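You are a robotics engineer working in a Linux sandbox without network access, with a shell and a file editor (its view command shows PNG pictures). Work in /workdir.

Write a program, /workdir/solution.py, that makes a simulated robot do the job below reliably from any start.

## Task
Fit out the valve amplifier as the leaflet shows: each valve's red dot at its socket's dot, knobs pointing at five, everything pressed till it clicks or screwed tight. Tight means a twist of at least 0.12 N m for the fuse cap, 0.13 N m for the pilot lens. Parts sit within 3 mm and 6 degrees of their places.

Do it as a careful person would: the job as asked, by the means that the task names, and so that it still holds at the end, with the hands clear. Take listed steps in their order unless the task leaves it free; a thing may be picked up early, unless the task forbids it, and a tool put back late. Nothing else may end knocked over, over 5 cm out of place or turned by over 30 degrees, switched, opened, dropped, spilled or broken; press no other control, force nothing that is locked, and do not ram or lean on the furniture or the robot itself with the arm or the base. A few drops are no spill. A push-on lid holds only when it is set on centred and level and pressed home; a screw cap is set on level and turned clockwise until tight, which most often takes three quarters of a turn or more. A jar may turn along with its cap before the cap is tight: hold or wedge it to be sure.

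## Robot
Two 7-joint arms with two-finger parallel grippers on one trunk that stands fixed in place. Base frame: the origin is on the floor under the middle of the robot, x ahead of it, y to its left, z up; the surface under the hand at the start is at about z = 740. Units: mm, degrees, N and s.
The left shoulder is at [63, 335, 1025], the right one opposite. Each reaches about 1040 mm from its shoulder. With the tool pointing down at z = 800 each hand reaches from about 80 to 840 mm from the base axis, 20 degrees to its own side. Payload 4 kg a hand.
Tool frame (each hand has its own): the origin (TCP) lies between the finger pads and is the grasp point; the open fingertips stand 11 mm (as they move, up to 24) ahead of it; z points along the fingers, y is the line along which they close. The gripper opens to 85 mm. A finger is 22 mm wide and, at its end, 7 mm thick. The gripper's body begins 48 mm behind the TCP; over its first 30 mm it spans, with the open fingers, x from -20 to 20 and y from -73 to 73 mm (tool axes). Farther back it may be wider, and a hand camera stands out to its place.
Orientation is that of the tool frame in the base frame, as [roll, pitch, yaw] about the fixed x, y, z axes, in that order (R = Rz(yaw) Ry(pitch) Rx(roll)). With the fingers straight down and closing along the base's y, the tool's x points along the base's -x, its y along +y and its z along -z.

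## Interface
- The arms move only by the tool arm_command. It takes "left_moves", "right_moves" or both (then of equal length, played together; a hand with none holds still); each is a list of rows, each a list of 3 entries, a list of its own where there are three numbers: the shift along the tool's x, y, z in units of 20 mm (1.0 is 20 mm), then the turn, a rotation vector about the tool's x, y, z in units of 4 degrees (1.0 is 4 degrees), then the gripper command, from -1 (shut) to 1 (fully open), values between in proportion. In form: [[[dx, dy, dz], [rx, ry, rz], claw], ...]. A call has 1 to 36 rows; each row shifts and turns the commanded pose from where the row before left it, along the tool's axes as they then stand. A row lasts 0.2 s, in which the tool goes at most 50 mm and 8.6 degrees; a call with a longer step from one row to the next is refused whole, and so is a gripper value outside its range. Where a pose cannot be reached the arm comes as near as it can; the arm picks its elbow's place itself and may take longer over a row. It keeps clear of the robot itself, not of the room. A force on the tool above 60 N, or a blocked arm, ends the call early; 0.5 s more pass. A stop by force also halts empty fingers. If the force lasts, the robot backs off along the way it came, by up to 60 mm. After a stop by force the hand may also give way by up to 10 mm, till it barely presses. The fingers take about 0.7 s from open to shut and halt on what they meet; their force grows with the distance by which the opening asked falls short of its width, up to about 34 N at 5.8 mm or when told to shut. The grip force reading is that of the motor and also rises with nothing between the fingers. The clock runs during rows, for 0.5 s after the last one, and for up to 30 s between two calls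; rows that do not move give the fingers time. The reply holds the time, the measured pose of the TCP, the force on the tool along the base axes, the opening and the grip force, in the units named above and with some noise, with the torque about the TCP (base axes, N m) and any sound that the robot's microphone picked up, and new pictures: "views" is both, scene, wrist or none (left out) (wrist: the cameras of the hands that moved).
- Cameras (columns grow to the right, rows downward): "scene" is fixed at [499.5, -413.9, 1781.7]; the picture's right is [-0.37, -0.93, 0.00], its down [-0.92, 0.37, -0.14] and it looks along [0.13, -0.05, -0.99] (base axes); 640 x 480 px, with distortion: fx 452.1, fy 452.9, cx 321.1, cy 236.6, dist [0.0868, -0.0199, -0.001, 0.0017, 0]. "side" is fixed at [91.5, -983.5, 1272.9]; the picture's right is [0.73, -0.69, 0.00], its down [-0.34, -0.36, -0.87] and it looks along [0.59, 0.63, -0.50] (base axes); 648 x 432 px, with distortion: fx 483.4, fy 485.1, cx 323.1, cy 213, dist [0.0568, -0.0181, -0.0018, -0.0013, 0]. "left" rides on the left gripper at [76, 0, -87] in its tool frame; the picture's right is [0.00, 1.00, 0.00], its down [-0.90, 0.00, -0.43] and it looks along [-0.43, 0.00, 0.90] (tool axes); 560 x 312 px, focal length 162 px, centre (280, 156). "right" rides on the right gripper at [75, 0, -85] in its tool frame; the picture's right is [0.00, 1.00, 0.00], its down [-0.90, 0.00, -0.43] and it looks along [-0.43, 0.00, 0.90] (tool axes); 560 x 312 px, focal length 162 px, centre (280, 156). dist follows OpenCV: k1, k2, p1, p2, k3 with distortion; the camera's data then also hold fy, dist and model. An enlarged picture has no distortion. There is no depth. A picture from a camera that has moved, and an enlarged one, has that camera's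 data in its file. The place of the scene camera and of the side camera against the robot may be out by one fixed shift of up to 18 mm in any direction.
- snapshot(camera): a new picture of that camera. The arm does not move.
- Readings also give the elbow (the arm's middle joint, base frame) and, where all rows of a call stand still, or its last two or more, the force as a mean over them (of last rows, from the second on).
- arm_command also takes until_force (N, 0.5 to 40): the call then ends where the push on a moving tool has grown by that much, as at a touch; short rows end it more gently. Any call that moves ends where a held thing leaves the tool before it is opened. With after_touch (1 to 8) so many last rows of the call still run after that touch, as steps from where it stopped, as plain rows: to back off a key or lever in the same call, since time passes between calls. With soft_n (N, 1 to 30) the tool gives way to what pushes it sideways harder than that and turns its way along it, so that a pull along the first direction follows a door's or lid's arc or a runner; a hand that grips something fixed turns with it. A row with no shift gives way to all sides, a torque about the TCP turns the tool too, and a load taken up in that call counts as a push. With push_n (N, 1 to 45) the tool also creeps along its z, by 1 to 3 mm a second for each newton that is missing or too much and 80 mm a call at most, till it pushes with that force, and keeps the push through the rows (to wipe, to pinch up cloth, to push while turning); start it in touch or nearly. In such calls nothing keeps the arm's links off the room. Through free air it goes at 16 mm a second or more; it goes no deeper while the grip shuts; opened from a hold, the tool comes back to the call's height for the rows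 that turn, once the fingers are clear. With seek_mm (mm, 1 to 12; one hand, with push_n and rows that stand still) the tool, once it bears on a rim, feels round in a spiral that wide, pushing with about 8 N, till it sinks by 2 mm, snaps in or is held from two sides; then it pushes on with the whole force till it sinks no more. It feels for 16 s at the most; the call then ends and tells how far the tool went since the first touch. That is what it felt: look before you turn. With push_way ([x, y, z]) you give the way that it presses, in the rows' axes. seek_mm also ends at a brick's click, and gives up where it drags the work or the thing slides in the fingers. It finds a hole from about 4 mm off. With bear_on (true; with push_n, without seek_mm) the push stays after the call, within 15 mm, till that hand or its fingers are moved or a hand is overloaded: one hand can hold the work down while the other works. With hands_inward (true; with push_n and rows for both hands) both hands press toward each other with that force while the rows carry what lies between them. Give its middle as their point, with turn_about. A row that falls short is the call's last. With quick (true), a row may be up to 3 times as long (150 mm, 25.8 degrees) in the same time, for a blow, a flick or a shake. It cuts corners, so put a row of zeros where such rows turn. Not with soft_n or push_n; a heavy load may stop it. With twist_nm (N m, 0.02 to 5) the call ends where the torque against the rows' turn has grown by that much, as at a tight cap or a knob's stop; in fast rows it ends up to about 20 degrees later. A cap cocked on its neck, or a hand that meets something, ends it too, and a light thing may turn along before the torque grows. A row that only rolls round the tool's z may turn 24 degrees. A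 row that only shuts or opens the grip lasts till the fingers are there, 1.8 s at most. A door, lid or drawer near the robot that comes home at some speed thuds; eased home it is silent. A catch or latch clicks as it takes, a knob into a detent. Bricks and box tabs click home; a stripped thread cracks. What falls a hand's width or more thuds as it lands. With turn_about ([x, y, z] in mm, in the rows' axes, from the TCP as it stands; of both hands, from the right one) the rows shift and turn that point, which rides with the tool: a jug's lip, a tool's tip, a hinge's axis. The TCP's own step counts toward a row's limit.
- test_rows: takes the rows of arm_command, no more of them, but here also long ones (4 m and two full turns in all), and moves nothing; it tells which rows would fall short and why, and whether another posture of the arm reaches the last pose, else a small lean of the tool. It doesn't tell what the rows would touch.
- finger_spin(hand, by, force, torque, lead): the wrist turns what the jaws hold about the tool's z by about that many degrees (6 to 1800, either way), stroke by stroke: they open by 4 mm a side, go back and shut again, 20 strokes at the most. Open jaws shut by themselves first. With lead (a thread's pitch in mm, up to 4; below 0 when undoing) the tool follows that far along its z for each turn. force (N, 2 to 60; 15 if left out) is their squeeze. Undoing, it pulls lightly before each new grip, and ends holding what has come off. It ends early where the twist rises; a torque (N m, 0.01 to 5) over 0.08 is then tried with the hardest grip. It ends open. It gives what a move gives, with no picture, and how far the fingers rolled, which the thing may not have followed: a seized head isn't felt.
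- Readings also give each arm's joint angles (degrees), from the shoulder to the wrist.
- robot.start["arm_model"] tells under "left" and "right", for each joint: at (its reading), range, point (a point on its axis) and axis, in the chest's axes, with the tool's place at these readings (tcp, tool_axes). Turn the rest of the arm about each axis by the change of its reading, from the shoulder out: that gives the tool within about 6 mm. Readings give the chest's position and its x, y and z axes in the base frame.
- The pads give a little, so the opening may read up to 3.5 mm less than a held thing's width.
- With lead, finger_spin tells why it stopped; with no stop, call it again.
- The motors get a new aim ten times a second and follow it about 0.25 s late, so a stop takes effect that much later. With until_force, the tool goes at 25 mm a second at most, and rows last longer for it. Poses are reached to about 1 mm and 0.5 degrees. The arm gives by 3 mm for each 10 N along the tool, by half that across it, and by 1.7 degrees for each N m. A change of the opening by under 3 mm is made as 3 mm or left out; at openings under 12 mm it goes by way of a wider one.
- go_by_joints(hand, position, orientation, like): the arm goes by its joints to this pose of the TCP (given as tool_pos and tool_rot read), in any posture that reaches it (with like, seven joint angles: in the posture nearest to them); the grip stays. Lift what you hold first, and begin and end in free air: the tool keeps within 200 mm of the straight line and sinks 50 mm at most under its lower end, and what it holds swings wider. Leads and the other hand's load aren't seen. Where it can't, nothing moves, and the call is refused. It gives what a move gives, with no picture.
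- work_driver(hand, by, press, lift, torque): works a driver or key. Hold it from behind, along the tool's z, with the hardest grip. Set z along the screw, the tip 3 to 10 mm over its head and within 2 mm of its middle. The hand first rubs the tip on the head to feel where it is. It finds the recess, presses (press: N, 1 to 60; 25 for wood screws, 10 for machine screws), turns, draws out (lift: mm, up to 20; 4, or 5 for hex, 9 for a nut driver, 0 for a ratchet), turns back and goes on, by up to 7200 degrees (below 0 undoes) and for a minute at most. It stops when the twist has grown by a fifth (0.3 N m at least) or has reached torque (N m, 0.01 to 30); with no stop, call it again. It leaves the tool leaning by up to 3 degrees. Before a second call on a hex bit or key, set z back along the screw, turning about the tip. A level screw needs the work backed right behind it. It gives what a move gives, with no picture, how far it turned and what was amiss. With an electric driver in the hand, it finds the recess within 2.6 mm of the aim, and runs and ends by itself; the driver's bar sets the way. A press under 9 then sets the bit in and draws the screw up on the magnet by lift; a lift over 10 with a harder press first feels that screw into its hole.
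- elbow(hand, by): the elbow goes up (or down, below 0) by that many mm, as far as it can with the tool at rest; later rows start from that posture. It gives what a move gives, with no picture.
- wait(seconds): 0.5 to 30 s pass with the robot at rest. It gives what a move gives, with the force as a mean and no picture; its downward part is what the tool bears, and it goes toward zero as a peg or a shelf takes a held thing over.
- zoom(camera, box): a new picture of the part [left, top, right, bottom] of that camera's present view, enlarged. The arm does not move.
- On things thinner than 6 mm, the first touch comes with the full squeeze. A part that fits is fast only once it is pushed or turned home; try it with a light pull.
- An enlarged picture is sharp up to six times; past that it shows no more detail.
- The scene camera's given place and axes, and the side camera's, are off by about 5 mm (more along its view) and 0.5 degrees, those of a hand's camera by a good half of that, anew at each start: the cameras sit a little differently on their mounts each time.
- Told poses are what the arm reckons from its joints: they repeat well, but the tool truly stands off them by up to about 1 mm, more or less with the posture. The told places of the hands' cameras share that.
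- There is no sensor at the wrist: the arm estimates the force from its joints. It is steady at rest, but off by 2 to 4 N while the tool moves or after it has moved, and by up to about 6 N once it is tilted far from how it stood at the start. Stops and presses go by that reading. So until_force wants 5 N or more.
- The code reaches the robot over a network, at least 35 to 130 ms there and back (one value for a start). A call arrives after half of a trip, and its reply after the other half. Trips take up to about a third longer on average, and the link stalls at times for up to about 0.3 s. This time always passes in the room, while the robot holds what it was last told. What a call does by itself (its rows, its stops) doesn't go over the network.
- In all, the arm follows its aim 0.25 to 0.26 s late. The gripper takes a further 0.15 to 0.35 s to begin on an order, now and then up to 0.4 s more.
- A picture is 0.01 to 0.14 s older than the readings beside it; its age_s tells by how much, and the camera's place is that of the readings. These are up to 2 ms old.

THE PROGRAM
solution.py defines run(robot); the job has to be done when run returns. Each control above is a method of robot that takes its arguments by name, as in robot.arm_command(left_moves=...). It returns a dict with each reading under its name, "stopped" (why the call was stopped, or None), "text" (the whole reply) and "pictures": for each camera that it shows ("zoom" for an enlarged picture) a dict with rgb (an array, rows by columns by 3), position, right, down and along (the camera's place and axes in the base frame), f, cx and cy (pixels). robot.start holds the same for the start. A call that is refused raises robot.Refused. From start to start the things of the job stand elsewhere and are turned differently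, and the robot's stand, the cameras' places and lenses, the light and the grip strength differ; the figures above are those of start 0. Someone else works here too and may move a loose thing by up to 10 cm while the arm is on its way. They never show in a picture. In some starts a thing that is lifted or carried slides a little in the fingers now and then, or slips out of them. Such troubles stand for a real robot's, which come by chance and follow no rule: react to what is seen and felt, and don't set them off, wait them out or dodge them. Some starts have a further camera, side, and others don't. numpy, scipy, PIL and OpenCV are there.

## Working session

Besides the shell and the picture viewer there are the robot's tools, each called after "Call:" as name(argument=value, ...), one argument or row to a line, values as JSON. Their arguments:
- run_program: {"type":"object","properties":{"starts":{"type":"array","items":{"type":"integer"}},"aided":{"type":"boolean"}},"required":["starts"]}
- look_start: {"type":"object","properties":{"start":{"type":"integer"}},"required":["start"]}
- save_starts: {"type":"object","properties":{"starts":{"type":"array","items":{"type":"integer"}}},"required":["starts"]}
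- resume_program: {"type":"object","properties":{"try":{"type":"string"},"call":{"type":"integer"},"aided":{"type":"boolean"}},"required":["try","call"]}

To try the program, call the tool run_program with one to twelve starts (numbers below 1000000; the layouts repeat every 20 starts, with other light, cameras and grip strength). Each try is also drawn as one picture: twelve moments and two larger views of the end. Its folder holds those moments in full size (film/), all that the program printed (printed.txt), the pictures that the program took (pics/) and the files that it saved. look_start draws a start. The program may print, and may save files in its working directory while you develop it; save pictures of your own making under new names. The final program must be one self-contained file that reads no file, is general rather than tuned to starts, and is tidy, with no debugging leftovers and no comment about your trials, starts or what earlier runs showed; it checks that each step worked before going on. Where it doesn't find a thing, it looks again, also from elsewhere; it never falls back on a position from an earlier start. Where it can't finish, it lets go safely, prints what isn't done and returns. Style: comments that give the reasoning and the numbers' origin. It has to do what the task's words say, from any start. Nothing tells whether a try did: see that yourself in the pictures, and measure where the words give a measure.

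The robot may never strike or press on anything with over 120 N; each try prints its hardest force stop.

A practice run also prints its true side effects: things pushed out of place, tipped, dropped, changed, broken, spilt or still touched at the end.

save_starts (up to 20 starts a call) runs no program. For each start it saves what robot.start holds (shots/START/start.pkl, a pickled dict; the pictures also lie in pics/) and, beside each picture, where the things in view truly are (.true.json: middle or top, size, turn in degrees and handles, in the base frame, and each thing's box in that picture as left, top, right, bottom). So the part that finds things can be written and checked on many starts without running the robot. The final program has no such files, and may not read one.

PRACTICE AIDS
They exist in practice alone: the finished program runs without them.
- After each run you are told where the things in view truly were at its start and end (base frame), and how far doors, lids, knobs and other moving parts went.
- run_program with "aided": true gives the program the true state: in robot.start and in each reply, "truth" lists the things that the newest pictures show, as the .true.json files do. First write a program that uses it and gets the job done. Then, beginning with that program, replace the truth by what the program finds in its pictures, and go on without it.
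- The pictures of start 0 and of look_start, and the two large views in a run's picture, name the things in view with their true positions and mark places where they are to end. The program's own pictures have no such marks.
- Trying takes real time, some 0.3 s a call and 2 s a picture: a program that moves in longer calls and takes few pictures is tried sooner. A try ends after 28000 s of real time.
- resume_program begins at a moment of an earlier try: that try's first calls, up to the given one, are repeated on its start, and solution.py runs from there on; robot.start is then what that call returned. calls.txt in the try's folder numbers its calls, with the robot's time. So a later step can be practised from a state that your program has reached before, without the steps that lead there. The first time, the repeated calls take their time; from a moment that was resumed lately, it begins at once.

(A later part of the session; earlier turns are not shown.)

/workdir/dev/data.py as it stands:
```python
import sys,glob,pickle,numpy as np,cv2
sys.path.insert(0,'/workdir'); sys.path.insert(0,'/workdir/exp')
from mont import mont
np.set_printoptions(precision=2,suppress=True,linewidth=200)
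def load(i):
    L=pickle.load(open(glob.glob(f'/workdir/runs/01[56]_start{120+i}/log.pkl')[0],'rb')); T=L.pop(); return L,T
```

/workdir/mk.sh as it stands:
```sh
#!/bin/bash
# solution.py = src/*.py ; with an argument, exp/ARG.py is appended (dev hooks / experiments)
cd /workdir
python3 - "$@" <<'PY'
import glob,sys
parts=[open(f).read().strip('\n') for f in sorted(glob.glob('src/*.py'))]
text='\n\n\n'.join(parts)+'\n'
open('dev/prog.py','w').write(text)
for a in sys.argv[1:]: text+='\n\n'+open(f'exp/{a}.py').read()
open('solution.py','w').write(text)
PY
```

```bash
cd /workdir; cat src/30_pictures.py src/40_bench.py src/45_relief.py
```

```text
# ---------------------------------------------------------------- pictures


class Camera:
    """What is learnt about the hand camera at the start: how it truly sits on its mount (a shift,
    and a turn in hundredths of a radian, along its own axes) and what it shows for neutral grey."""

    def __init__(self):
        self.error = np.zeros(6)
        self.neutral = vec(150, 150, 150)


class Picture:
    def __init__(self, data, camera, hand=None):
        self.rgb, self.f = data["rgb"], data["f"]
        self.centre = vec(data["cx"], data["cy"]) - 0.5  # array indices count from a pixel's middle
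        self.told_eye = np.array(data["position"], float)
        self.told_axes = Rotation.from_matrix(np.c_[data["right"], data["down"], data["along"]]).as_matrix()
        self.camera, self.hand, self.layers = camera, hand, None
        self.correct(camera.error)

    def correct(self, error):
        self.eye = self.told_eye + self.told_axes @ error[:3]
        self.axes = self.told_axes @ Rotation.from_rotvec(error[3:] / 100).as_matrix()

    def pixels(self, points):
        q = (points - self.eye) @ self.axes
        return (self.f * q[..., :2] / np.maximum(q[..., 2:], 1) + self.centre).astype(np.float32)

    def on_level(self, pixels, z):
        ways = np.c_[(pixels - self.centre) / self.f, np.ones(len(pixels))] @ self.axes.T
        return self.eye + ways * (z - self.eye[2]) / ways[:, 2:]

    def holds(self, points, border=2):
        pixels = self.pixels(points)
        return np.all((pixels > border) & (pixels < vec(*self.rgb.shape[1::-1]) - 1 - border), -1)

    def shows(self, points, others=()):
        shown = self.holds(points)
        for thing in [*others, self.hand] if self.hand else others:
            shown[shown] = ~thing.hides(points[shown], self.eye)
        return shown

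    def prepare(self):
        """Lightness and two colour ratios as logarithms, which shade and exposure hardly change;
        from them, how well each pixel fits each of COLOURS, from -1 to 1."""
        if self.layers is not None:
            return
        rgb = cv2.GaussianBlur(self.rgb.astype(np.float32), (0, 0), 0.7)
        s = np.log((rgb + 3) / self.camera.neutral).astype(np.float32)
        unclipped = 1 - ramp(rgb.min(2), 205, 235)
        light, a, b = s.mean(2), (s[..., 0] - s[..., 1]) * unclipped, (s[..., 2] - s[..., 1]) * unclipped
        grey = 1 - ramp(np.hypot(a, b), 0.06, 0.125)
        self.tone = np.dstack([light, a, b])
        red = ramp(a + 1.5 * np.minimum(b, 0), 0.22, 0.42)  # a valve's dot speaks neither for it nor against
        self.layers = 2 * np.concatenate([
            grey + red / 2,
            grey * ramp(light, -1.35, -1.05) * (1 - ramp(light, -0.1, 0.3)) + red / 2,
            grey * ramp(light, -0.6, -0.25) + red / 2,
            grey * (1 - ramp(light, -0.75, -0.45)),
            (1 - ramp(np.hypot(a, b), 0.12, 0.3)) * ramp(light, -0.3, 0.05),
            red,
            ramp(-a, 0.2, 0.5),
            ramp(a, 0.3, 0.4) * (1 - ramp(a + 1.5 * b, 0.3, 0.5)) * ramp(b, -0.6, -0.45),
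            (1 - ramp(b, -0.34, -0.29)) * (1 - ramp(a, 0.28, 0.36)) * ramp(a, 0.05, 0.12),
            ramp(-b, 0.04, 0.14)]).astype(np.float32) - 1

    def likeness(self, points, colours):
        self.prepare()
        pixels = self.pixels(points).reshape(-1, points.shape[-2], 2)
        pixels[..., 1] = np.clip(pixels[..., 1], 0, len(self.rgb) - 1) + colours * len(self.rgb)
        return cv2.remap(self.layers, pixels, None, cv2.INTER_LINEAR).reshape(points.shape[:-1])

    def tones(self, points):
        self.prepare()
        pixels = self.pixels(points).reshape(-1, points.shape[-2], 2)
        return cv2.remap(self.tone, pixels, None, cv2.INTER_LINEAR, borderMode=cv2.BORDER_REPLICATE).reshape(points.shape)


class Sight:
    """What one picture should show of a thing, and how well it does."""

    def __init__(self, thing, picture, others):
        self.picture = picture
        skin, edges = thing.shape.seen_from(thing.local(picture.eye))
        self.skin = skin[picture.shows(thing.at(skin[:, :3]), others)]
        self.edges = edges[picture.shows(thing.at(edges[:, :3]), others)]
        self.share = self.skin[:, 4].sum() / (skin[:, 4].sum() + 1e-9) if len(self.edges) else 0.0
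        self.pixel = np.linalg.norm(thing.middle - picture.eye) / picture.f

    def scores(self, feet, axes, blur):
        """For each trial pose: the colours' fit (-1 to 1) plus the contrast across the edges (0 to 1)."""
        def placed(local):
            return feet[:, None] + local @ axes.transpose(0, 2, 1)

        colours = self.picture.likeness(placed(self.skin[:, :3]), self.skin[:, 3])
        reach = self.edges[:, 3:6] * max(self.pixel, blur)
        jump = self.picture.tones(placed(self.edges[:, :3] + reach)) - self.picture.tones(placed(self.edges[:, :3] - reach))
        contrast = np.tanh(np.linalg.norm(jump * np.float32([1.5, 4, 4]), axis=-1))
        return np.average(colours, 1, self.skin[:, 4]) + np.average(contrast, 1, self.edges[:, 6])


def freedoms_of(thing, height=False):
    """The ways in which a thing at rest can be off: rows of a shift and a turn."""
    rows = [0, 1] + [2] * height
    if not thing.standing or not thing.shape.turned:
        rows.append(5)
    return np.eye(6)[rows]


def fit(thing, pictures, others=(), freedoms=None, step=2.0, finest=0.12):
    """The thing, moved to where it matches the pictures best: a pattern search with shrinking
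    steps. A turn counts by how far it moves the thing's ends."""
    freedoms = freedoms_of(thing) if freedoms is None else freedoms
    pattern = grid(*[(0, -1, 1)] * len(freedoms)) @ freedoms
    sights = None
    for _ in range(40):
        if sights is None:
            sights = [s for s in (Sight(thing, p, others) for p in pictures) if s.share > 0.15]
        if not sights:
            thing = thing.moved(0)
            thing.score = -1.0
            break
        turnings = Rotation.from_rotvec(pattern[:, 3:] * step / thing.shape.size).as_matrix()
        feet = thing.middle + pattern[:, :3] * step + turnings @ (thing.foot - thing.middle)
        axes = turnings @ thing.axes
        scores = np.average([s.scores(feet, axes, 0.6 * step) for s in sights], 0, [s.share for s in sights])
        best = int(np.argmax(scores))
        thing = Thing(thing.shape, feet[best], axes[best])
        thing.score = scores[best]
        if best == 0:
            if step <= finest * 1.1:
                break
            step /= 2
            sights = None if 0.4 < step <= 0.8 else sights
    return thing


def with_dot(part, pictures, others=()):
    """The standing valve, turned so that its x axis points to its red dots: one on the dome at two
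    thirds of the glass' radius, one on its side. None if neither shows."""
    shape, around = part.shape, level(np.arange(360.0))
    glass = np.linalg.norm(shape.solids[-1].corners[0, :2])
    dots = [(0.66 * glass, shape.length - 0.13 * glass, 0.42, 0.91), (*shape.dot, 1.0, 0.0)]
    found = np.zeros(3)
    for picture in pictures:
        for radius, height, outward, upward in dots:
            middles = part.at(around * radius + UP * height)
            slant = np.sum((around * outward + UP * upward) @ part.axes.T * unit(picture.eye - middles), 1)
            strips = middles[:, None] + np.linspace(-3, 3, 7)[:, None] * ((UP * outward - around * upward) @ part.axes.T)[:, None]
            red = (picture.likeness(strips, np.full(7, COLOURS.index("red"))).mean(1) + 1) / 2 * picture.shows(middles, others)
            peak = np.argmax(red * (slant > 0.3))
            if red[peak] > 0.5 and slant[peak] > 0.3:
                near = around @ around[peak] > np.cos(5.5 / radius)  # a dot is 7 mm wide
                found += unit(red[near] @ around[near]) * (slant[peak] * radius) ** 2
    if not found.any():
        return None
    return part.moved(0, turn(part.axes[:, 2], azimuth_of(found)))


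def open_end_first(can, picture):
    """Whether the end of the lying can that faces the camera is the open one. That is black all
    over; the closed end mirrors the bench round a small hole, and is lighter there than in it."""
    end = UP * can.shape.length * (can.local(picture.eye)[2] > 0)
    ring = level(np.arange(0, 360.0, 15))
    hole, face = (np.median(picture.tones(can.at(end + ring * radius))[:, 0]) for radius in (2, 9.5))
    return face, hole
# ---------------------------------------------------------------- what stands where

HOLDERS = {RACK: 1, STAND: 1, FUSE_BLOCK: 1}
KIT = {RECTIFIER: 1, POWER: 2, PREAMP: 3, CAN: 3, LENS: 1, KNOB: 3, CAP: 1, BULB: 1, FUSE: 1}
# Holes in the holders: x, y and the height at which a part's foot rests in them.
HOLES = {RACK: [([RECTIFIER, POWER], x, y, 8) for x in (-60, 0, 60) for y in (-28, 28)]
         + [([PREAMP], x, y, 14) for x in (-60, 0, 60) for y in (-28, 28)],
         FUSE_BLOCK: [([FUSE], x, 0, 4) for x in (-30, 30)], STAND: []}
MAP_CORNER, MAP_SIZE = vec(150, -1100), np.array([850, 1300])  # the right arm's part of the bench
LEAST_SCORE = 0.55  # true matches score 0.7 to 1.6


def upright(shape, foot, yaw=0.0):
    return Thing(shape, foot, turn(UP, yaw))


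def lying(shape, under, azimuth):
    """On its side over the point `under`, with its top toward the azimuth."""
    axes = turn(UP, azimuth) @ turn([0, 1, 0], 90 + shape.droop)
    low = (shape.hull - UP * shape.length / 2) @ axes[2]
    return Thing(shape, under - UP * low.min() - axes[:, 2] * shape.length / 2, axes)


def covers(thing, points, border=0.0):
    """Which of the points lie over or under the thing."""
    outline = cv2.convexHull(thing.at(thing.shape.hull)[:, :2].astype(np.float32))[:, 0]
    outward = unit((np.roll(outline, -1, 0) - outline) @ [[0, -1], [1, 0]])
    covered = np.linalg.norm(points[:, :2] - thing.middle[:2], axis=1) < thing.shape.size + border
    covered[covered] = (points[covered, :2] @ outward.T - np.sum(outward * outline, 1)).max(1) < border
    return covered


def overlap(one, other):
    """Whether two findings claim the same space. A part may stand in a holder or lie on it."""
    small, large = sorted((one, other), key=lambda t: t.shape.size)
    if large.shape in HOLDERS and small.shape not in HOLDERS:
        return small.foot[2] < large.foot[2] + 2 + small.shape.radius * (not small.standing) and covers(large, small.middle[None])[0]
    core = small.at(UP * np.linspace(0.25, 0.75, 3)[:, None] * small.shape.length)
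    return covers(large, core, 0.3 * small.shape.radius * small.shape.turned).any()


def template(thing, count=40):
    """A few points of the thing as seen from above, and a ring of points just outside it."""
    skin, _ = thing.shape.seen_from(thing.local(thing.middle + 350 * UP))
    total = np.cumsum(skin[:, 4])
    skin = skin[np.searchsorted(total, spread(count, 1) * total[-1])]
    hull, ways = thing.at(thing.shape.hull), level(np.arange(16) * 22.5)
    middle = thing.at(skin[:, :3]).mean(0)
    outside = middle + ways * (((hull - middle) @ ways.T).max(0) + 3)[:, None]
    return thing.at(skin[:, :3]), skin[:, 3], outside


def guesses(thing, yaws, spots, pictures, count):
    """Copies of the thing, which is given at the origin, on those spots and with those yaws at
    which its colours fit best."""
    inside, colours, outside = template(thing)
    main = np.bincount(colours.astype(int)).argmax()
    core = inside[colours == main]
    eyes = np.array([p.eye for p in pictures])
    slant = np.linalg.norm(spots[:, None, :2] - eyes[:, :2], axis=-1) / (eyes[:, 2] - spots[:, 2:])
    slant[~np.array([p.holds(spots + thing.middle, 12) for p in pictures]).T] = np.inf
    rows = [np.zeros((0, 5))]
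    for i, picture in enumerate(pictures):
        mine = spots[(slant.argmin(1) == i) & np.isfinite(slant[:, i])]
        probe = np.r_[[[0, 0, 0]], level(np.arange(6) * 60.0) * min(thing.shape.radius / 2, 8)] + UP * core[:, 2].mean()
        for part in np.array_split(mine, len(mine) // 20000 + 1) if len(mine) else []:
            part = part[picture.likeness(part[:, None] + probe, np.full(7, main)).mean(1) > -0.3]
            for yaw in yaws if len(part) else []:
                turning = turn(UP, yaw).T
                score = (picture.likeness(part[:, None] + inside @ turning, colours).mean(1)
                         - 0.4 * picture.likeness(part[:, None] + outside @ turning, np.full(len(outside), main)).mean(1))
                rows.append(np.c_[part, 0 * score + yaw, score][score > 0.35])
    rows, found = np.concatenate(rows), []
    while len(rows) and len(found) < count:
        best = rows[rows[:, 4].argmax()]
        turning = turn(UP, best[3])
        found.append(Thing(thing.shape, best[:3] + turning @ thing.foot, turning @ thing.axes))
        apart = np.linalg.norm(rows[:, :2] - best[:2], axis=1) > max(0.8 * thing.shape.radius, 0.3 * thing.shape.length, 6)
        rows = rows[apart | (np.abs(wrap(rows[:, 3] - best[3])) > 150) & (not thing.standing)]
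    return found


class Bench:
    """The chassis, the things that are known to be round it, and whatever else is in the way."""

    def __init__(self, chassis):
        self.chassis, self.level = chassis, chassis.foot[2] - PLATE
        self.ledge = Thing(LEDGE, chassis.foot, chassis.axes)
        self.loose, self.fitted = [], []
        self.clutter, self.common = np.zeros(MAP_SIZE // 2, bool), None

    def things(self, *but):
        return [t for t in [self.chassis, self.ledge, *self.loose, *self.fitted] if t not in but]

    def parts(self, *shapes):
        return [t for t in self.loose if t.shape in shapes]

    def missing(self, shape):
        return {**HOLDERS, **KIT}[shape] - sum(t.shape is shape for t in self.loose + self.fitted)

    def replace(self, old, new=None):
        self.loose = [t for t in self.loose if t is not old] + ([new] if new else [])

    def free_spots(self, step, leftmost):
        spots = self.chassis.at(np.insert(grid(np.arange(-470, 125, step), np.arange(-540, leftmost, step)), 2, -PLATE, 1))
        for thing in [self.chassis, *self.loose]:
            spots = spots[~covers(thing, spots)]
        return spots

    def refit(self, thing, pictures, step=2.0):
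        """Fits the thing to the two pictures that look down on it most steeply."""
        pictures = [p for p in pictures if p.shows(np.array([thing.foot, thing.middle, thing.top])).all()]
        pictures.sort(key=lambda p: angle_between(p.eye - thing.middle, UP))
        return fit(thing, pictures[:2], self.things(thing, self.ledge), step=step, finest=0.25)

    def candidates(self, shape, pictures):
        # From 390 mm left of the chassis on lie the guitar's own knobs; only valves and cans roll so far.
        count, leftmost = self.missing(shape) + 2, 520 if shape.length > 50 else 390
        if shape in HOLDERS:
            return guesses(upright(shape, 0 * UP), range(0, 180, 10), self.free_spots(5, leftmost), pictures, count)
        spots = self.free_spots(2.5, leftmost)
        found = guesses(upright(shape, 0 * UP), [0] if shape.turned else range(0, 360, 20), spots, pictures, count)
        if shape.turned and shape not in (CAP, BULB, FUSE):
            found += guesses(lying(shape, 0 * UP, 0), range(0, 360, 15), spots, pictures, 2 * count)
        holes = [holder.at(vec(*place)) + vec(*off, 0) for holder in self.parts(*HOLDERS)
                 for shapes, *place in HOLES[holder.shape] if shape in shapes for off in grid(*[(-4, -2, 0, 2, 4)] * 2)]
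        return found + (guesses(upright(shape, 0 * UP), [0], np.array(holes), pictures, count) if holes else [])

    def search(self, pictures):
        """Adds the best matches for the missing things. Large and plain ones go first, since a small
        part also matches a patch of a large one; the two big valves compete with each other."""
        for shapes in ([RACK], [STAND], [FUSE_BLOCK], [LENS], [KNOB], [RECTIFIER, POWER], [CAN], [PREAMP], [CAP], [FUSE], [BULB]):
            found = [self.refit(t, pictures, 4.0 if shape in HOLDERS else 2.0) for shape in shapes if self.missing(shape) > 0
                     for t in self.candidates(shape, pictures) if not any(overlap(t, o) for o in self.loose)]
            self.last_found += found
            for thing in sorted(found, key=lambda t: -t.score):
                if thing.score < LEAST_SCORE or self.missing(thing.shape) < 1 or any(overlap(thing, t) for t in self.loose):
                    continue
                if thing.shape.dot and thing.standing and not with_dot(thing, pictures):
                    continue
                self.loose.append(thing)
                if thing.shape is STAND:
                    self.loose = [t for t in self.loose if t.shape is not RAIL] + [
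                        upright(RAIL, thing.at(vec(x, 0, 4)), thing.yaw + 90) for x in (-24, 24)]

    def update(self, pictures):
        """Checks the known things in these pictures, looks for the missing ones and maps the rest."""
        self.last_found = []
        for thing in self.parts(*HOLDERS, *KIT):
            steep = [p for p in pictures if angle_between(p.eye - thing.middle, UP) < 35]
            found = self.refit(thing, steep)
            if found.score > -1:
                self.replace(thing, found if found.score > LEAST_SCORE - 0.1 else None)
        self.search(pictures)
        self.map_clutter(pictures)

    def map_clutter(self, pictures):
        """The bench and the mats are the common colours; any other patch is something standing there."""
        cells = np.insert(grid(*[np.arange(0, n, 2) for n in MAP_SIZE]) + MAP_CORNER + 0.5, 2, self.level + 12, 1)
        slant = np.array([np.where(p.holds(cells), np.linalg.norm(unit(p.eye - cells)[:, :2], axis=1), 1) for p in pictures])
        views = []
        for i, picture in enumerate(pictures):
            mine = np.flatnonzero((slant.argmin(0) == i) & (slant[i] < 0.55))
            mine = mine[:len(mine) // 100 * 100]
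            if len(mine):
                colour = picture.tones(cells[mine].reshape(-1, 100, 3)).reshape(-1, 3)[:, 1:]
                views.append((picture, mine, tuple(np.clip(colour * 50 + 50, 0, 99).astype(int).T)))
        if self.common is None:
            counts = np.zeros((100, 100))
            for _, mine, bins in views:
                np.add.at(counts, bins, ~covers(self.chassis, cells[mine], 20) & (self.chassis.local(cells[mine])[:, 0] < 120))
            self.common = ndimage.binary_dilation(counts > 0.002 * counts.sum(), iterations=2)
        odd = self.clutter.ravel().copy()
        for picture, mine, bins in views:
            odd[mine] = ~self.common[bins]
            mine = mine[odd[mine]]
            odd[mine] = picture.shows(cells[mine], self.things(self.ledge))
        self.clutter = ndimage.binary_opening(odd.reshape(self.clutter.shape), np.ones((3, 3)))
@functools.lru_cache(64)
def heights_of(thing):
    """For each solid of the thing: the map's cells under it and the height of its top there."""
    found = []
    for solid in thing.shape.solids:
        corners = thing.at(solid.corners)[:, :2] - MAP_CORNER
        low, high = np.clip([corners.min(0), corners.max(0) + 2], 0, MAP_SIZE).astype(int)
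        cells = grid(np.arange(low[0], high[0]), np.arange(low[1], high[1]))
        enter, leave = solid.crossing(thing.local(np.insert(cells + MAP_CORNER, 2, 0, 1)), thing.axes[2:])
        found.append((tuple(cells[leave > enter].astype(int).T), leave[leave > enter]))
    return found


class Relief:
    """Heights above the bench in cells of 1 mm, grown sideways by each of MARGINS. What is above
    them is clear, and stays clear on the way straight up."""

    MARGINS = (1, 2, 3, 5, 10)

    def __init__(self, level_z, things=(), clutter=None):
        self.level = level_z
        heights = np.zeros(MAP_SIZE, np.uint8)
        if clutter is not None:
            heights[:] = 25 * np.kron(clutter, np.ones((2, 2), np.uint8))  # the guitar's knobs and their block
            heights[:, -150:] = 100  # the guitar
        for thing in things:
            for cells, top in heights_of(thing):
                heights[cells] = np.maximum(heights[cells], np.clip(np.ceil(top - level_z), 0, 255))
        self.grown = {m: cv2.dilate(heights, cv2.getStructuringElement(cv2.MORPH_ELLIPSE, (2 * m + 1,) * 2)) for m in self.MARGINS}

    def under(self, points, margin):
        cells = np.clip(np.rint(points[..., :2] - MAP_CORNER.astype(np.float32)).astype(np.int32), 0, MAP_SIZE - 1)
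        return self.level + self.grown[margin][cells[..., 0], cells[..., 1]]

    def gaps(self, points, positions, axes, margin):
        """For each tool pose, how far the tool's points are above the grown relief."""
        gaps = []
        for i in range(0, len(positions), 100):
            placed = np.float32(points) @ np.float32(axes[i:i + 100].transpose(0, 2, 1)) + np.float32(positions[i:i + 100, None])
            gaps += list((placed[..., 2] - self.under(placed, margin)).min(1))
        return np.array(gaps)

    def room(self, points, positions, axes):
        """For each tool pose, the widest margin (up to 5) that it keeps; 0 if it would touch."""
        room, clear = np.zeros(len(positions)), np.arange(len(positions))
        for margin in self.MARGINS[:-1]:
            clear = clear[self.gaps(points, positions[clear], axes[clear], margin) > 1 + 0.2 * margin]
            room[clear] = margin
        return room
```

```bash
cd /workdir; cat src/50_arm.py src/60_looking.py exp/e14.py; cat dev/kit.py
```

```text
# ---------------------------------------------------------------- the arm


def fingertip(width):
    """How far the fingertips stand ahead of the TCP: they swing on links 57 mm long."""
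    return np.sqrt(57.15 ** 2 - (width / 2 - 5.5) ** 2) - 32.5


@functools.lru_cache(None)
def fingers(width):
    tip, solids = fingertip(width), []
    for side in (-1, 1):
        for half, thickness, back in ((11, 8, (0, 18)), (11, 11, (18, 28)), (12, 14, (28, 38)), (18, 32, (38, 62))):
            solids.append(block((-half, half), (side * width / 2, side * (width / 2 + thickness)),
                                (tip - back[1], tip - back[0]), step=3 if half < 18 else 6))
    return Shape("fingers", *solids)


# The gripper's body, the wrist and the camera, in the tool's frame.
BODY = Shape("hand", block((-20, 20), (-66, 66), (-95, -48)), drum(-360, -78, 47), block((40, 100), (-26, 26), (-115, -72)))


def hand_points(*widths):
    return np.concatenate([BODY.hull[:: 2]] + [fingers(round(w)).hull for w in widths])


class Arm:
    """The right arm. Rows are steps from the pose last asked for, so that pose is kept in `aim`."""

    def __init__(self, robot):
        self.robot, self.camera = robot, Camera()
        self.read(robot.start)
        self.aim, self.opening = (self.position, self.axes), self.width
        self.first = Picture(robot.start["pictures"]["right"], self.camera)
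        self.eye, self.eye_axes = (self.first.eye - self.position) @ self.axes, self.axes.T @ self.first.axes
        model, chest = robot.start["arm_model"]["right"], np.array(robot.start["chest position"])
        base, shoulder, _, elbow, _, wrist, _ = np.array(model["point"])
        shoulder = vec(*base[:2], shoulder[2])
        self.shoulder = chest + shoulder @ np.array(robot.start["chest axes"])
        self.links = np.linalg.norm([elbow - shoulder, wrist - elbow, model["tcp"] - wrist], axis=1)

    def read(self, reply):
        self.position = np.array(reply["right_tool_pos"], float)
        self.axes = Rotation.from_euler("xyz", reply["right_tool_rot"], degrees=True).as_matrix()
        self.width, self.force = reply["right_width"], np.array(reply["right_force"])
        self.stopped, self.text = reply["stopped"] or "", reply["text"]
        return reply

    def wrist_joints(self, positions, axes):
        """Reach to spare, and about the last three joints' angles with the elbow up."""
        upper, fore, hand = self.links
        fingers_way = axes[..., 2]
        line = positions - hand * fingers_way - self.shoulder
        distance = np.linalg.norm(line, axis=-1, keepdims=True)
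        side = unit(np.cross(UP, line))
        bend = np.arccos(np.clip((distance ** 2 + fore ** 2 - upper ** 2) / (2 * distance * fore), -1, 1))
        forearm = unit(line) * np.cos(bend) + np.cross(side, unit(line)) * np.sin(bend)
        hinge = unit(np.cross(forearm, fingers_way))

        def angle(a, b, about):
            return np.degrees(np.arctan2(np.sum(np.cross(a, b) * about, -1), np.sum(a * b, -1)))

        spare = np.minimum(upper + fore - distance[..., 0], distance[..., 0] - 270)
        return spare, angle(side, hinge, -forearm), angle(forearm, fingers_way, hinge), angle(hinge, -axes[..., 1], -fingers_way)

    def reaches(self, positions, axes, slack=1.0):
        """The limits are 175, 117 and 175 degrees; the arm picks its elbow itself, hence the margins."""
        spare, q5, q6, q7 = self.wrist_joints(positions, axes)
        return (spare > 5 * slack) & (np.abs(q5) < 125 - 15 * slack) & (q6 > 18 + 8 * slack) & (q6 < 116 - 4 * slack) & (np.abs(q7) < 170 - 15 * slack)

    def send(self, rows, **options):
        claw = float(np.clip(self.opening / 42.5 - 1, -1, 1))
        self.read(self.robot.arm_command(right_moves=[[*row, claw] for row in rows], views="none", **options))
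        if self.stopped or "push_n" in options:
            self.aim = self.position, self.axes

    def rest(self, rows=1, **options):
        self.send([[[0, 0, 0], [0, 0, 0]]] * rows, **options)

    def follow(self, poses, step=40.0, **options):
        """Goes through the poses in straight lines. Returns False if a stop ended that early."""
        rows, (position, axes) = [], self.aim
        for goal, goal_axes in poses:
            turning = Rotation.from_matrix(axes.T @ goal_axes).as_rotvec()
            n = int(max(np.linalg.norm(goal - position) / step, np.degrees(np.linalg.norm(turning)) / 8.4)) + 1
            for _ in range(n):
                rows.append([(axes.T @ (goal - position) / n / 20).tolist(), (np.degrees(turning) / n / 4).tolist()])
                axes = axes @ Rotation.from_rotvec(turning / n).as_matrix()
            position = goal
        rows += [[[0, 0, 0], [0, 0, 0]]] * 2  # the arm is still creeping half a second after its last step
        for first in range(0, len(rows), 36):
            self.send(rows[first:first + 36], **options)
            if self.stopped:
                return False
        # The joints stick by up to 0.7 mm either way, so a reading corrects the aim only in part.
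        error = Rotation.from_matrix(self.axes @ axes.T).as_rotvec()
        share = 0.3 if np.linalg.norm(self.position - position) < 4 and np.linalg.norm(error) < 0.04 else 1.0
        self.aim = position + share * (self.position - position), Rotation.from_rotvec(share * error).as_matrix() @ axes
        return True

    def go(self, position, axes=None, step=40.0, **options):
        """A short straight move that has to arrive."""
        if not self.follow([(position, self.aim[1] if axes is None else axes)], step, **options):
            raise Trouble(self.stopped)

    def by_joints(self, position, axes):
        """Goes to the pose in a fresh posture, when rows have led a joint to its limit."""
        line, (_, q5, q6, q7) = position - self.shoulder, self.wrist_joints(position, axes)
        self.read(self.robot.go_by_joints(
            hand="right", position=position.tolist(), orientation=Rotation.from_matrix(axes).as_euler("xyz", degrees=True).tolist(),
            like=[float(q) for q in (azimuth_of(line), 45, 0, 70, q5, q6, q7)]))
        self.aim = self.position, self.axes

    def feel(self, position, force=6.0):
        """Creeps toward the position; tells whether it touched something on the way."""
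        return not self.follow([(position, self.aim[1])], 2.0, until_force=force)

    def press(self, force, rows=10, **options):
        """Pushes straight down, giving way sideways so that the part finds its own line."""
        self.rest(rows, push_n=force, push_way=(self.axes.T @ -UP).tolist(), **options)

    def grip(self, opening):
        self.opening = opening
        self.rest()

    def picture(self, point=None, across=170.0):
        """An enlarged picture that is `across` mm high at the point."""
        seen = ((point - self.position) @ self.axes - self.eye) @ self.eye_axes
        scale, whole = self.first.f / max(seen[2], 1), vec(*self.first.rgb.shape[1::-1])
        half = whole / 2 * np.clip(across * scale / whole[1], 1 / 6, 1)
        middle = np.clip(self.first.centre + scale * seen[:2], half, whole - half)
        reply = self.robot.zoom(camera="right", box=[*(middle - half).tolist(), *(middle + half).tolist()])
        return Picture(reply["pictures"]["zoom"], self.camera, Thing(fingers(round(self.width)), self.position, self.axes))
# ---------------------------------------------------------------- getting about and looking


def red_dots(picture):
    """The middles of the small round red patches, in pixels."""
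    r, g = np.float32(picture.rgb.transpose(2, 0, 1)[:2])
    count, labels, boxes, _ = cv2.connectedComponentsWithStats(np.uint8((r - g > 0.3 * (r + g + 10)) & (r > 90)))
    found = []
    for i in range(1, count):
        x, y, w, h, area = boxes[i]
        if area >= max(12, 0.6 * w * h) and min(x, y) > 3 and x + w < r.shape[1] - 3 and y + h < r.shape[0] - 3:
            near = np.s_[y - 3:y + h + 3, x - 3:x + w + 3]
            redness, inside = (r - g)[near], labels[near] == i
            weight = ramp(redness, np.median(redness[~inside]), np.percentile(redness[inside], 70))
            found.append(vec(*ndimage.center_of_mass(weight * ndimage.binary_dilation(inside, iterations=2))[::-1]) + (x - 3, y - 3))
    return np.array(found).reshape(-1, 2)


def chassis_in(pictures, level_z):
    """The chassis, from the pattern of the six red dots at its sockets; None if no picture has it."""
    best, least = None, 6 * 4.0
    for picture in pictures:
        dots = picture.on_level(red_dots(picture), level_z + PLATE)
        for first, third in itertools.permutations(dots, 2):
            guess = upright(CHASSIS, 0 * UP, azimuth_of(first - third) - 90)
            guess.foot = (first + third) / 2 - guess.at(SOCKET_DOTS[1])
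            misfit = np.linalg.norm(guess.at(SOCKET_DOTS)[:, None] - dots, axis=-1).min(1).sum()
            if misfit < least:
                best, least = guess, misfit
    return best


def calibrate(chassis, pictures, camera):
    """Finds the chassis' place and the camera's error together, from the dots seen from all round."""
    seen = []
    for picture in pictures:
        pixels = red_dots(picture)
        off = np.linalg.norm(picture.on_level(pixels, chassis.foot[2])[:, None] - chassis.at(SOCKET_DOTS), axis=-1)
        if (off.min(1) < 16).any():
            seen.append((picture, pixels[off.min(1) < 16], off.argmin(1)[off.min(1) < 16]))

    def misses(x):
        dots = upright(CHASSIS, x[6:9], x[9]).at(SOCKET_DOTS)
        for picture in pictures:
            picture.correct(x[:6])
        return np.concatenate([(p.on_level(pixels, x[8]) - dots[which])[:, :2].ravel() for p, pixels, which in seen])

    result = least_squares(misses, np.r_[camera.error, chassis.foot, chassis.yaw], loss="soft_l1", f_scale=0.3)
    if len(seen) < 4 or np.median(np.abs(misses(result.x))) > 1:
        raise Trouble("the sockets' dots don't agree between the pictures")
    camera.error, chassis = result.x[:6], upright(CHASSIS, result.x[6:9], result.x[9])
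    # The plate is the colour reference: a warm grey, with 5 % more red and 14 % less blue than green.
    plate = chassis.at(np.insert(grid(np.arange(-90, 20, 6), np.arange(-170, 170, 6)), 2, 0, 1))
    colours = [p.rgb[tuple(np.int32(p.pixels(plate[p.shows(plate)])).T[::-1])] for p, _, _ in seen]
    camera.neutral = (np.median(np.concatenate(colours), 0) + 3) * np.exp([-0.05, 0, 0.145])
    return chassis


class Scout:
    """Moves the hand about above the bench and keeps the knowledge of the bench up to date."""

    def __init__(self, robot):
        self.robot, self.arm = robot, Arm(robot)
        self.bench, self.held, self.reliefs = None, None, {}

    def relief(self, *but):
        if not self.bench:
            return Relief(740)  # the level that the robot is told
        key = (*self.bench.things(*but), self.bench.clutter.tobytes())
        if key not in self.reliefs:
            self.reliefs = {**dict(list(self.reliefs.items())[-3:]), key: Relief(self.bench.level, key[:-1], self.bench.clutter)}
        return self.reliefs[key]

    def route(self, start, end, points, relief):
        """Poses that lead from above one pose to above the other, 22 mm clear of everything. The
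        hand may turn either way round, and tilt early or late, to keep within its joints."""
        begin, finish = angles_of(start[1]), angles_of(end[1])
        short = wrap(finish[0] - begin[0])
        for swing, power in itertools.product((short, short - np.sign(short) * 360), (1, 3, 1 / 3)):
            change = vec(swing, *(finish - begin)[1:])
            t = np.linspace(0, 1, int(max(np.linalg.norm(end[0] - start[0]) / 30, np.abs(change).sum() / 7)) + 2)
            axes = np.array([attitude(*begin + change * [s, s ** power, s ** power]) for s in t])
            positions = start[0] + t[:, None] * (end[0] - start[0])
            low = positions[:, 2] + (points @ axes[:, 2].T).min(0) - relief.level - 25  # above a stray lying part
            z = positions[:, 2] + np.maximum(0, 22 - np.minimum(relief.gaps(points, positions, axes, 10), low))
            z = ndimage.maximum_filter1d(z, 3)
            positions[:, 2] = np.minimum(np.maximum.accumulate(z), np.maximum.accumulate(z[::-1])[::-1])
            last_joint = self.arm.wrist_joints(positions, axes)[3]
            if self.arm.reaches(positions, axes, 0)[1:].all() and np.abs(np.diff(last_joint)).max() < 90:
                return list(zip(positions, axes))
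        return None

    def travel(self, position, axes, *but):
        """Straight up, across, and straight down to the pose."""
        arm, relief = self.arm, self.relief(*but)
        points = hand_points(arm.width)
        if self.held:
            points = np.r_[points, self.held.at(self.held.shape.hull[::3])]
        poses = self.route(arm.aim, (position, axes), points, relief)
        if not poses:
            middle = (arm.shoulder + vec(450, -150, -50), attitude(-20, 10))  # the middle of the arm's ranges
            legs = self.route(arm.aim, middle, points, relief), self.route(middle, (position, axes), points, relief)
            if not all(legs):
                raise Trouble("the arm has no way there")
            poses = legs[0] + legs[1]
        if not arm.follow(poses, 45):
            raise Trouble(arm.stopped)
        if np.linalg.norm(arm.position - poses[-1][0]) > 6 or Rotation.from_matrix(arm.axes @ axes.T).magnitude() > 0.06:
            arm.by_joints(*poses[-1])
        if np.linalg.norm(arm.aim[0] - position) > 1:
            arm.go(position, axes, 25)

    def look(self, point, across, *offsets):
        """A picture of the point, with the camera at about the first of these offsets from it that
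        can be had. Farther off and nearer to the robot will do where the arm must."""
        arm = self.arm
        inward = -level(azimuth_of(point - arm.shoulder))
        choices = grid(range(len(offsets)), (1, 1.2, 1.5), (0, 40, 90, 160), range(-180, 180, 30), (-10, 5, 15, 25, 35, 45))
        eyes = point + np.array(offsets)[choices[:, 0].astype(int)] * choices[:, 1:2] + inward * choices[:, 2:3]
        known = {tuple(a): attitude(*a) for a in np.unique(choices[:, 3:], axis=0)}
        axes = np.array([known[tuple(a)] for a in choices[:, 3:]])
        positions = eyes - axes @ arm.eye
        seen = np.einsum("ni,nij->nj", unit(point - eyes), axes) @ arm.eye_axes
        # The fingers begin 12 degrees below the picture's middle.
        good = arm.reaches(positions, axes) & (seen[:, 1] < 0.03) & (seen[:, 2] > 0.85)
        cost = choices[:, :3] @ [1, 3, 0.03] + np.abs(wrap(choices[:, 3] - angles_of(arm.axes)[0])) / 150 + np.abs(choices[:, 4] - 15) / 40
        for i in sorted(np.flatnonzero(good), key=lambda i: cost[i]):
            if self.relief().gaps(hand_points(arm.width), positions[i:i + 1], axes[i:i + 1], 10)[0] > 22:
                self.travel(positions[i], axes[i])
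                return arm.picture(point, across)
        raise Trouble("the camera can't get there")

    def sweep(self, shift=0.0):
        """Twelve pictures from 350 mm up that cover the right arm's part of the bench."""
        self.arm.grip(85)
        z = self.bench.level if self.bench else 740
        return [self.look(vec(x + shift, y + shift, z), 300, 360 * UP)
                for x, ys in ((430, 1), (600, -1), (770, 1)) for y in (-830, -600, -370, -140)[::ys]]

    def find_chassis(self):
        for shift in (0, -50, 40):
            pictures = self.sweep(shift)
            chassis = chassis_in(pictures, 740)
            if chassis:
                break
        else:
            raise Trouble("the chassis is not to be seen")
        self.bench, middle = Bench(chassis), chassis.at(SOCKET_DOTS.mean(0))
        close = []
        # Turning the camera shows its sideways error; near and slanting views its error in depth.
        for heading, pitch, offset in ((0, 25, (0, 0, 240)), (70, 25, (0, 20, 240)), (-100, 25, (0, -20, 240)),
                                       (0, 22, (0, 0, 175)), (0, 38, (-80, 0, 240))):
            axes = attitude(heading, pitch)
            self.travel(middle + offset - axes @ self.arm.eye, axes)
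            close.append(self.arm.picture(middle, 150))
        self.bench = Bench(calibrate(chassis, pictures + close, self.arm.camera))
        self.bench.update(pictures)
import pickle,time
np.set_printoptions(precision=2,suppress=True,linewidth=200)
def say(*a): print(*a,file=open('log.txt','a'))
def run(robot):
    s=robot.start; R=Rotation.from_euler('xyz',s['left_tool_rot'],degrees=True).as_matrix()
    robot.arm_command(left_moves=[[list(map(float,R.T@(vec(380,480,1080)-s['left_tool_pos'])/16/20)),[0,0,0],1]]*16,views='none')
    LOG=[]; TR={}
    class Rb:
        def __getattr__(s,n): return getattr(robot,n)
        def zoom(s,**k):
            r=robot.zoom(**k); a=J.arm; LOG.append(dict(r['pictures']['zoom'],tp=a.position,tR=a.axes,w=a.width))
            say(a.position,angles_of(a.axes),np.array(a.wrist_joints(a.position,a.axes)),[l for l in a.text.split('\n') if 'right_joint' in l or 'clock' in l],time.time()%1000)
            return r
    J=Scout(Rb()); Bench.update=lambda *a:0
    J.find_chassis(); say(J.arm.camera.error,J.arm.camera.neutral,J.bench.chassis.foot,J.bench.chassis.yaw)
    LOG.append((J.arm.camera.error,J.arm.camera.neutral,J.bench.chassis.foot,J.bench.chassis.yaw)); pickle.dump(LOG,open('log.pkl','wb'))
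from data import load,mont
import pickle,time,sys
from prog import *
np.set_printoptions(precision=2,suppress=True,linewidth=200)
cal=pickle.load(open('/workdir/dev/cal.pkl','rb'))
BYNAME={'rectifier valve':RECTIFIER,'power valve':POWER,'preamp valve':PREAMP,'shield can':CAN,'pilot bulb':BULB,'fuse':FUSE,'pilot lens':LENS,'fuse cap':CAP,'pointer knob':KNOB}
def setup(i):
    L,T=load(i); cam=Camera(); cam.error=cal[i][:6]; ch=Thing(CHASSIS,cal[i][6:9],turn(UP,cal[i][9]))
    P=[Picture(p,cam) for p in L]
    for p,d in zip(P,L): p.tag=d['tag']; p.thing=d.get('thing')
    pts=ch.at(np.c_[grid(np.arange(-90,20,6),np.arange(-170,170,6)),np.zeros(19*57)]); c=[]
    for p in P[:12]:
        uv=p.pixels(pts[p.holds(pts)]).round().astype(int); c.append(p.rgb[uv[:,1],uv[:,0]])
    cam.neutral=(np.median(np.concatenate(c),0)+3)*np.exp([-.05,0,.145])
    return P,T,ch
def overlay(p,things,k=2,others=()):
    im=cv2.resize(p.rgb[:,:,::-1],None,fx=k,fy=k,interpolation=cv2.INTER_CUBIC)
    for t in things:
        s=Sight(t,p,[o for o in others if o is not t])
        for u in (p.pixels(t.at(s.edges[:,:3]))+.5)*k-.5: cv2.circle(im,tuple((u*16).astype(int)),12,(0,255,0),-1,cv2.LINE_AA,4)
    return im
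def cropped(p,t,n=220,others=(),marg=1.25):
    c=p.pixels(t.middle); k=p.f/((t.middle-p.eye)@p.axes[:,2])*max(t.shape.size,14)*marg*2/n
    M=np.array([[k,0,c[0]-k*n/2],[0,k,c[1]-k*n/2]])
    im=cv2.warpAffine(p.rgb,M,(n,n),flags=cv2.WARP_INVERSE_MAP|cv2.INTER_CUBIC)[:,:,::-1].copy()
    s=Sight(t,p,others)
    for u in (p.pixels(t.at(s.edges[:,:3]))-M[:,2])/k: cv2.circle(im,tuple(map(int,u*16)),8,(0,255,0),-1,cv2.LINE_AA,4)
    cv2.putText(im,'%s %.2f'%(t.shape.name[:8],t.score),(2,12),0,.45,(0,255,255),1)
    return im
def wire(im,p,t,k=1,col=(0,255,0),solids=None):
    for s in (solids or t.shape.solids):
        c=t.at(s.corners); n=len(c)//2
        for i in range(n):
            for a,b in ((i,(i+1)%n),(n+i,n+(i+1)%n))+(((i,n+i),) if n<9 else ()):
                if min((c[a]-p.eye)@p.axes[:,2],(c[b]-p.eye)@p.axes[:,2])<5: continue
                u=((p.pixels(c[[a,b]])+.5)*k-.5)*16
                if np.abs(u).max()<1e6: cv2.line(im,tuple(map(int,u[0])),tuple(map(int,u[1])),col,1,cv2.LINE_AA,4)
    return im
def big(p,k): return cv2.resize(p.rgb[:,:,::-1],None,fx=k,fy=k,interpolation=cv2.INTER_CUBIC)
DROOP={RECTIFIER:3.5,POWER:2,PREAMP:1}
def lying0(sh,xy,az,z=740):
    R=turn(UP,az)@turn([0,1,0],90+DROOP.get(sh,0)); return Thing(sh,vec(*xy,z+sh.radius-(0.5 if sh in(POWER,RECTIFIER) else 0))-R[:,2]*sh.length/2,R)
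def from_truth(t,p,bench):
    sh=BYNAME[t['name']]; c=vec(*t['centre'])+[-.5,-.7,0]
    if t['tilt']>45: H=[lying0(sh,c[:2],a,bench) for a in ((t['yaw']+90,t['yaw']-90) if 'valve' in sh.name else range(0,360,15))]
    else: H=[Thing(sh,vec(*c[:2],t['foot_top_z'][0]-740+bench+(1 if 'valve' in sh.name else 0)),turn(UP,t['yaw']+(90 if sh is KNOB else -90)))]
    H=sorted(H,key=lambda h:-Sight(h,p,()).scores(h.foot[None],h.axes[None],1.5)[0])[:2]
    return max([fit(h,[p],step=1) for h in H],key=lambda f:f.score)
```

```bash
cd /workdir; sed -i 's/        self.level = level_z$/        self.level = float(level_z)/' src/45_relief.py; grep -n "self.level" src/45_relief.py; ./mk.sh e14; cat dev/data.py dev/t4.py dev/ov.py
```

```text
21:        self.level = float(level_z)
33:        return self.level + self.grown[margin][cells[..., 0], cells[..., 1]]
import sys,glob,pickle,numpy as np,cv2
sys.path.insert(0,'/workdir'); sys.path.insert(0,'/workdir/exp')
from mont import mont
np.set_printoptions(precision=2,suppress=True,linewidth=200)
def load(i):
    L=pickle.load(open(glob.glob(f'/workdir/runs/01[56]_start{120+i}/log.pkl')[0],'rb')); T=L.pop(); return L,T
from kit import *
from ov import ortho
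from ba import fix
ims=[]
for i in map(int,sys.argv[1:]):
    P,T,ch=setup(i); S=P[:12]; B=Bench(ch); t0=time.time()
    B.search(HOLDERS,S); H=B.last_found; t1=time.time(); B.search(KIT,S); t2=time.time()
    out=[]; used=set()
    for t in T:
        if t['name'] not in BYNAME: continue
        c=vec(*t['centre']); m=[x for x in B.parts(BYNAME[t['name']]) if np.linalg.norm(x.middle-c)<(10 if 'lens' in t['name'] else 5)]
        if not m: out.append('MISS %s %s t%d'%(t['name'],t['centre'],t['tilt']))
        else:
            used.add(id(m[0]))
            if m[0].score<0.8: out.append('low %s %.2f'%(t['name'],m[0].score))
    for x in B.loose:
        if id(x) not in used and x.shape not in HOLDERS and not (x.shape is CAP and not any('cap' in t['name'] for t in T) and x.score>1): out.append('EXTRA %s %s %s %.2f'%(x.shape.name,x.middle.round(),x.standing,x.score))
    rest=[f for f in B.last_found+H if not any(overlap(f,t) for t in B.loose) and f.score>0.45]
    print(i,'%.1f %.1f'%(t1-t0,t2-t1),[round(float(x.score),2) for x in B.loose if x.shape in HOLDERS],out,'| unused:',['%s %s %.2f'%(f.shape.name,f.middle[:2].round(),f.score) for f in sorted(rest,key=lambda f:-f.score)[:3]])
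    pickle.dump([(x.shape.name,x.foot,x.axes,x.score) for x in B.loose],open(f'/tmp/loose{i}.pkl','wb'))
    if len(sys.argv)<5: ims+=[overlay(p,B.loose,1,B.things()) for p in (S[0],S[1],S[2],S[3],S[8],S[9],S[10],S[11],S[7])]
if ims: mont('../v/a.png',ims,3)
from data import *
from ba import *
cal=pickle.load(open('cal.pkl','rb'))
def ortho(P,z,s=1.0,box=(330,900,-900,-20)):
    xs=np.arange(box[1],box[0],-s); ys=np.arange(box[3],box[2],-s); X,Y=np.meshgrid(xs,ys,indexing='ij')
    W=np.stack([X,Y,X*0+z],-1); out=np.zeros(X.shape+(3,),np.uint8); best=np.full(X.shape,1e9)
    for p in P:
        uv=(project(p,W)-.5).astype(np.float32); ok=(uv[...,0]>0)&(uv[...,0]<559)&(uv[...,1]>0)&(uv[...,1]<311)
        d=np.linalg.norm(W-p['position'],axis=-1); m=ok&(d<best); best[m]=d[m]
        out[m]=cv2.remap(p['rgb'],uv[...,0],uv[...,1],cv2.INTER_LINEAR)[m]
    return out
if __name__=='__main__':
  ims=[]
  for i in map(int,sys.argv[1:]):
    L,T=load(i); P=[fix(p,cal[i]) for p in L if p['tag'].startswith('survey')]
    o=ortho(P,755)[:,:,::-1].copy(); cv2.putText(o,str(i),(5,30),0,1,(0,255,255),2); ims.append(o)
  mont('/workdir/v/a.png',ims,2)
```

Call:
run_program(
  starts=[141],
)

```text
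start 141: the program ran to its end; ended at 79 s after 42 calls; force stops 0; side effects: none; picture: runs/020_start141/film.png
truly, at the start (base frame, mm): pilot bulb middle [651.0, -697.0, 752.0], turned -67.0 degrees; guard rail middle [774.0, -175.0, 814.0], turned -16.0 degrees; guard rail middle [820.0, -189.0, 814.0], turned -16.0 degrees; rectifier valve middle [638.0, -114.0, 756.0], turned 64.0 degrees; power valve middle [610.0, -180.0, 798.0], turned -133.0 degrees; power valve middle [552.0, -131.0, 756.0], turned -87.0 degrees; preamp valve middle [709.0, -248.0, 750.0], turned -176.0 degrees; shield can middle [494.0, -375.0, 754.0], turned 112.0 degrees; preamp valve middle [608.0, -236.0, 782.0], turned -48.0 degrees; shield can middle [578.0, -353.0, 754.0], turned -51.0 degrees; preamp valve middle [495.0, -206.0, 750.0], turned 176.0 degrees; shield can middle [475.0, -612.0, 754.0], turned 8.0 degrees; pointer knob middle [569.0, -486.0, 750.0], turned -54.0 degrees; pointer knob middle [512.0, -533.0, 750.0], turned 108.0 degrees; pointer knob middle [599.0, -549.0, 750.0], turned 174.0 degrees; fuse cap middle [578.0, -416.0, 750.0], turned 121.0 degrees
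truly, at the end (base frame, mm): glass fuse middle [605.0, -702.0, 760.0], turned -100.0 degrees; pilot bulb middle [651.0, -697.0, 752.0], turned -67.0 degrees; guard rail middle [774.0, -175.0, 814.0], turned -16.0 degrees; guard rail middle [820.0, -189.0, 814.0], turned -16.0 degrees; rectifier valve middle [638.0, -114.0, 756.0], turned 64.0 degrees; power valve middle [610.0, -180.0, 798.0], turned -133.0 degrees; power valve middle [552.0, -131.0, 756.0], turned -87.0 degrees; preamp valve middle [709.0, -248.0, 750.0], turned -176.0 degrees; shield can middle [494.0, -375.0, 754.0], turned 112.0 degrees; preamp valve middle [608.0, -236.0, 782.0], turned -48.0 degrees; shield can middle [578.0, -353.0, 754.0], turned -51.0 degrees; preamp valve middle [495.0, -206.0, 750.0], turned 176.0 degrees; shield can middle [475.0, -612.0, 754.0], turned 8.0 degrees; pointer knob middle [569.0, -486.0, 750.0], turned -54.0 degrees; pointer knob middle [512.0, -533.0, 750.0], turned 108.0 degrees; pointer knob middle [599.0, -549.0, 750.0], turned 174.0 degrees
```

```bash
cd /workdir; cat runs/020_start141/log.txt; ls runs/020_start141; cat runs/020_start141/printed.txt | head -30
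```

```text
[ 474.2 -804.7  997.1] [-150.1   15.1   -0. ] [  30.49   14.47   97.95 -106.73] ['clock: 10.4', 'right_joint angles: [-36.4, 53.4, 21.1, 34.1, -2.0, 97.3, -100.5]'] 257.83519887924194
[ 473.8 -574.7  997.3] [-150.1   15.1   -0. ] [ 144.19   12.06   83.57 -129.5 ] ['clock: 13.3', 'right_joint angles: [-11.4, 32.4, 20.4, 74.5, 2.2, 82.5, -121.0]'] 258.73513650894165
[ 474.3 -344.6  997.1] [-150.1   15.1   -0. ] [ 179.84    6.81   84.04 -154.62] ['clock: 16.2', 'right_joint angles: [13.1, 26.8, 15.9, 83.3, 0.8, 83.6, -148.3]'] 259.81379747390747
[ 474.  -165.4  996.7] [150.27  15.1   -0.1 ] [167.3  -10.6   82.67 138.28] ['clock: 26.7', 'right_joint angles: [-10.3, 35.1, -43.2, 78.7, 10.3, 82.5, 119.3]'] 262.32405066490173
[ 643.6 -165.4  997. ] [150.17  15.1   -0.1 ] [ 17.33 -10.4  108.97 137.03] ['clock: 29.3', 'right_joint angles: [4.4, 60.0, -35.8, 24.0, 19.0, 109.6, 128.7]'] 263.3127546310425
[ 625.8 -413.7  997.4] [120.03  15.     0.1 ] [ 53.62 -10.74  98.33 133.6 ] ['clock: 32.4', 'right_joint angles: [-25.1, 51.1, -33.2, 43.7, 12.6, 98.4, 121.9]'] 264.2682149410248
[ 599.4 -650.7  997.5] [90.23 15.1   0.1 ] [  9.56 -12.76 110.07 123.37] ['clock: 35.3', 'right_joint angles: [-40.3, 61.6, -26.5, 17.9, 10.2, 110.0, 118.7]'] 265.27549982070923
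[ 548.5 -830.1  998.1] [-0.15 15.1  -0.19] [ 35.7  -11.6   82.36  51.19] ['clock: 39.2', 'right_joint angles: [-55.5, 52.7, -16.6, 35.8, 2.4, 81.9, 46.3]'] 266.3475890159607
[ 709.2 -790.8  990.4] [-29.9  24.9   0. ] [24.67 -2.96 68.29  7.05] ['clock: 43.1', 'right_joint angles: [-38.0, 57.1, -6.3, 30.0, 3.1, 68.2, 5.3]'] 267.6405038833618
[ 726.1 -574.2  997.2] [-30.07  15.2    0.1 ] [ 49.85   2.93  73.67 -11.62] ['clock: 46.0', 'right_joint angles: [-20.0, 48.6, -2.8, 42.8, 5.3, 73.7, -12.6]'] 268.5735673904419
[ 725.5 -344.2  997.2] [-30.07  15.2    0.1 ] [ 80.99   8.55  69.99 -34.61] ['clock: 49.1', 'right_joint angles: [1.5, 42.5, -2.1, 54.8, 10.2, 70.1, -35.4]'] 269.5868318080902
[ 726.5 -114.1  996.1] [-30.1  15.2   0. ] [ 32.37  12.22  83.71 -53.75] ['clock: 52.0', 'right_joint angles: [23.4, 52.7, 0.8, 34.4, 11.5, 83.7, -53.4]'] 270.4997580051422
[ 709.9 -508.8  922.9] [-0.14 24.9  -0.09] [157.69 -12.16  39.61  26.61] ['clock: 57.6', 'right_joint angles: [-29.3, 41.6, -18.8, 76.9, 8.2, 39.3, 12.3]'] 272.4210796356201
[ 730.4 -519.6  922.9] [70.  24.9  0. ] [ 13.47 -24.8   94.21  95.24] ['clock: 61.1', 'right_joint angles: [-32.4, 69.5, -40.8, 20.9, 12.9, 93.5, 87.2]'] 273.3775508403778
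[ 747.  -497.   922.8] [-99.88  24.9   -0.18] [  1.96  25.23 101.4  -92.1 ] ['clock: 67.5', 'right_joint angles: [-1.6, 71.9, 23.0, 9.1, 3.1, 100.9, -90.1]'] 275.0686526298523
[ 703.4 -509.   860.4] [-0.1 21.9  0. ] [164.55 -11.77  35.75  26.97] ['clock: 73.1', 'right_joint angles: [-29.7, 46.8, -20.0, 78.6, 13.2, 35.8, 8.9]'] 276.6499960422516
[ 655.6 -509.3  918.7] [ 0.12 37.9   0.16] [194.81 -56.23  17.73  74.31] ['clock: 78.8', 'right_joint angles: [-43.8, 35.3, -29.4, 102.3, 8.3, 10.8, 16.9]'] 278.3566093444824
[ 0.4  -2.94  6.64 -0.36  0.28  0.03] [125.56 127.   127.16] [ 740.21 -489.69  794.  ] 0.004614379421697437
calls.txt
film
film.png
log.pkl
log.txt
pics
printed.txt
solution.py
```

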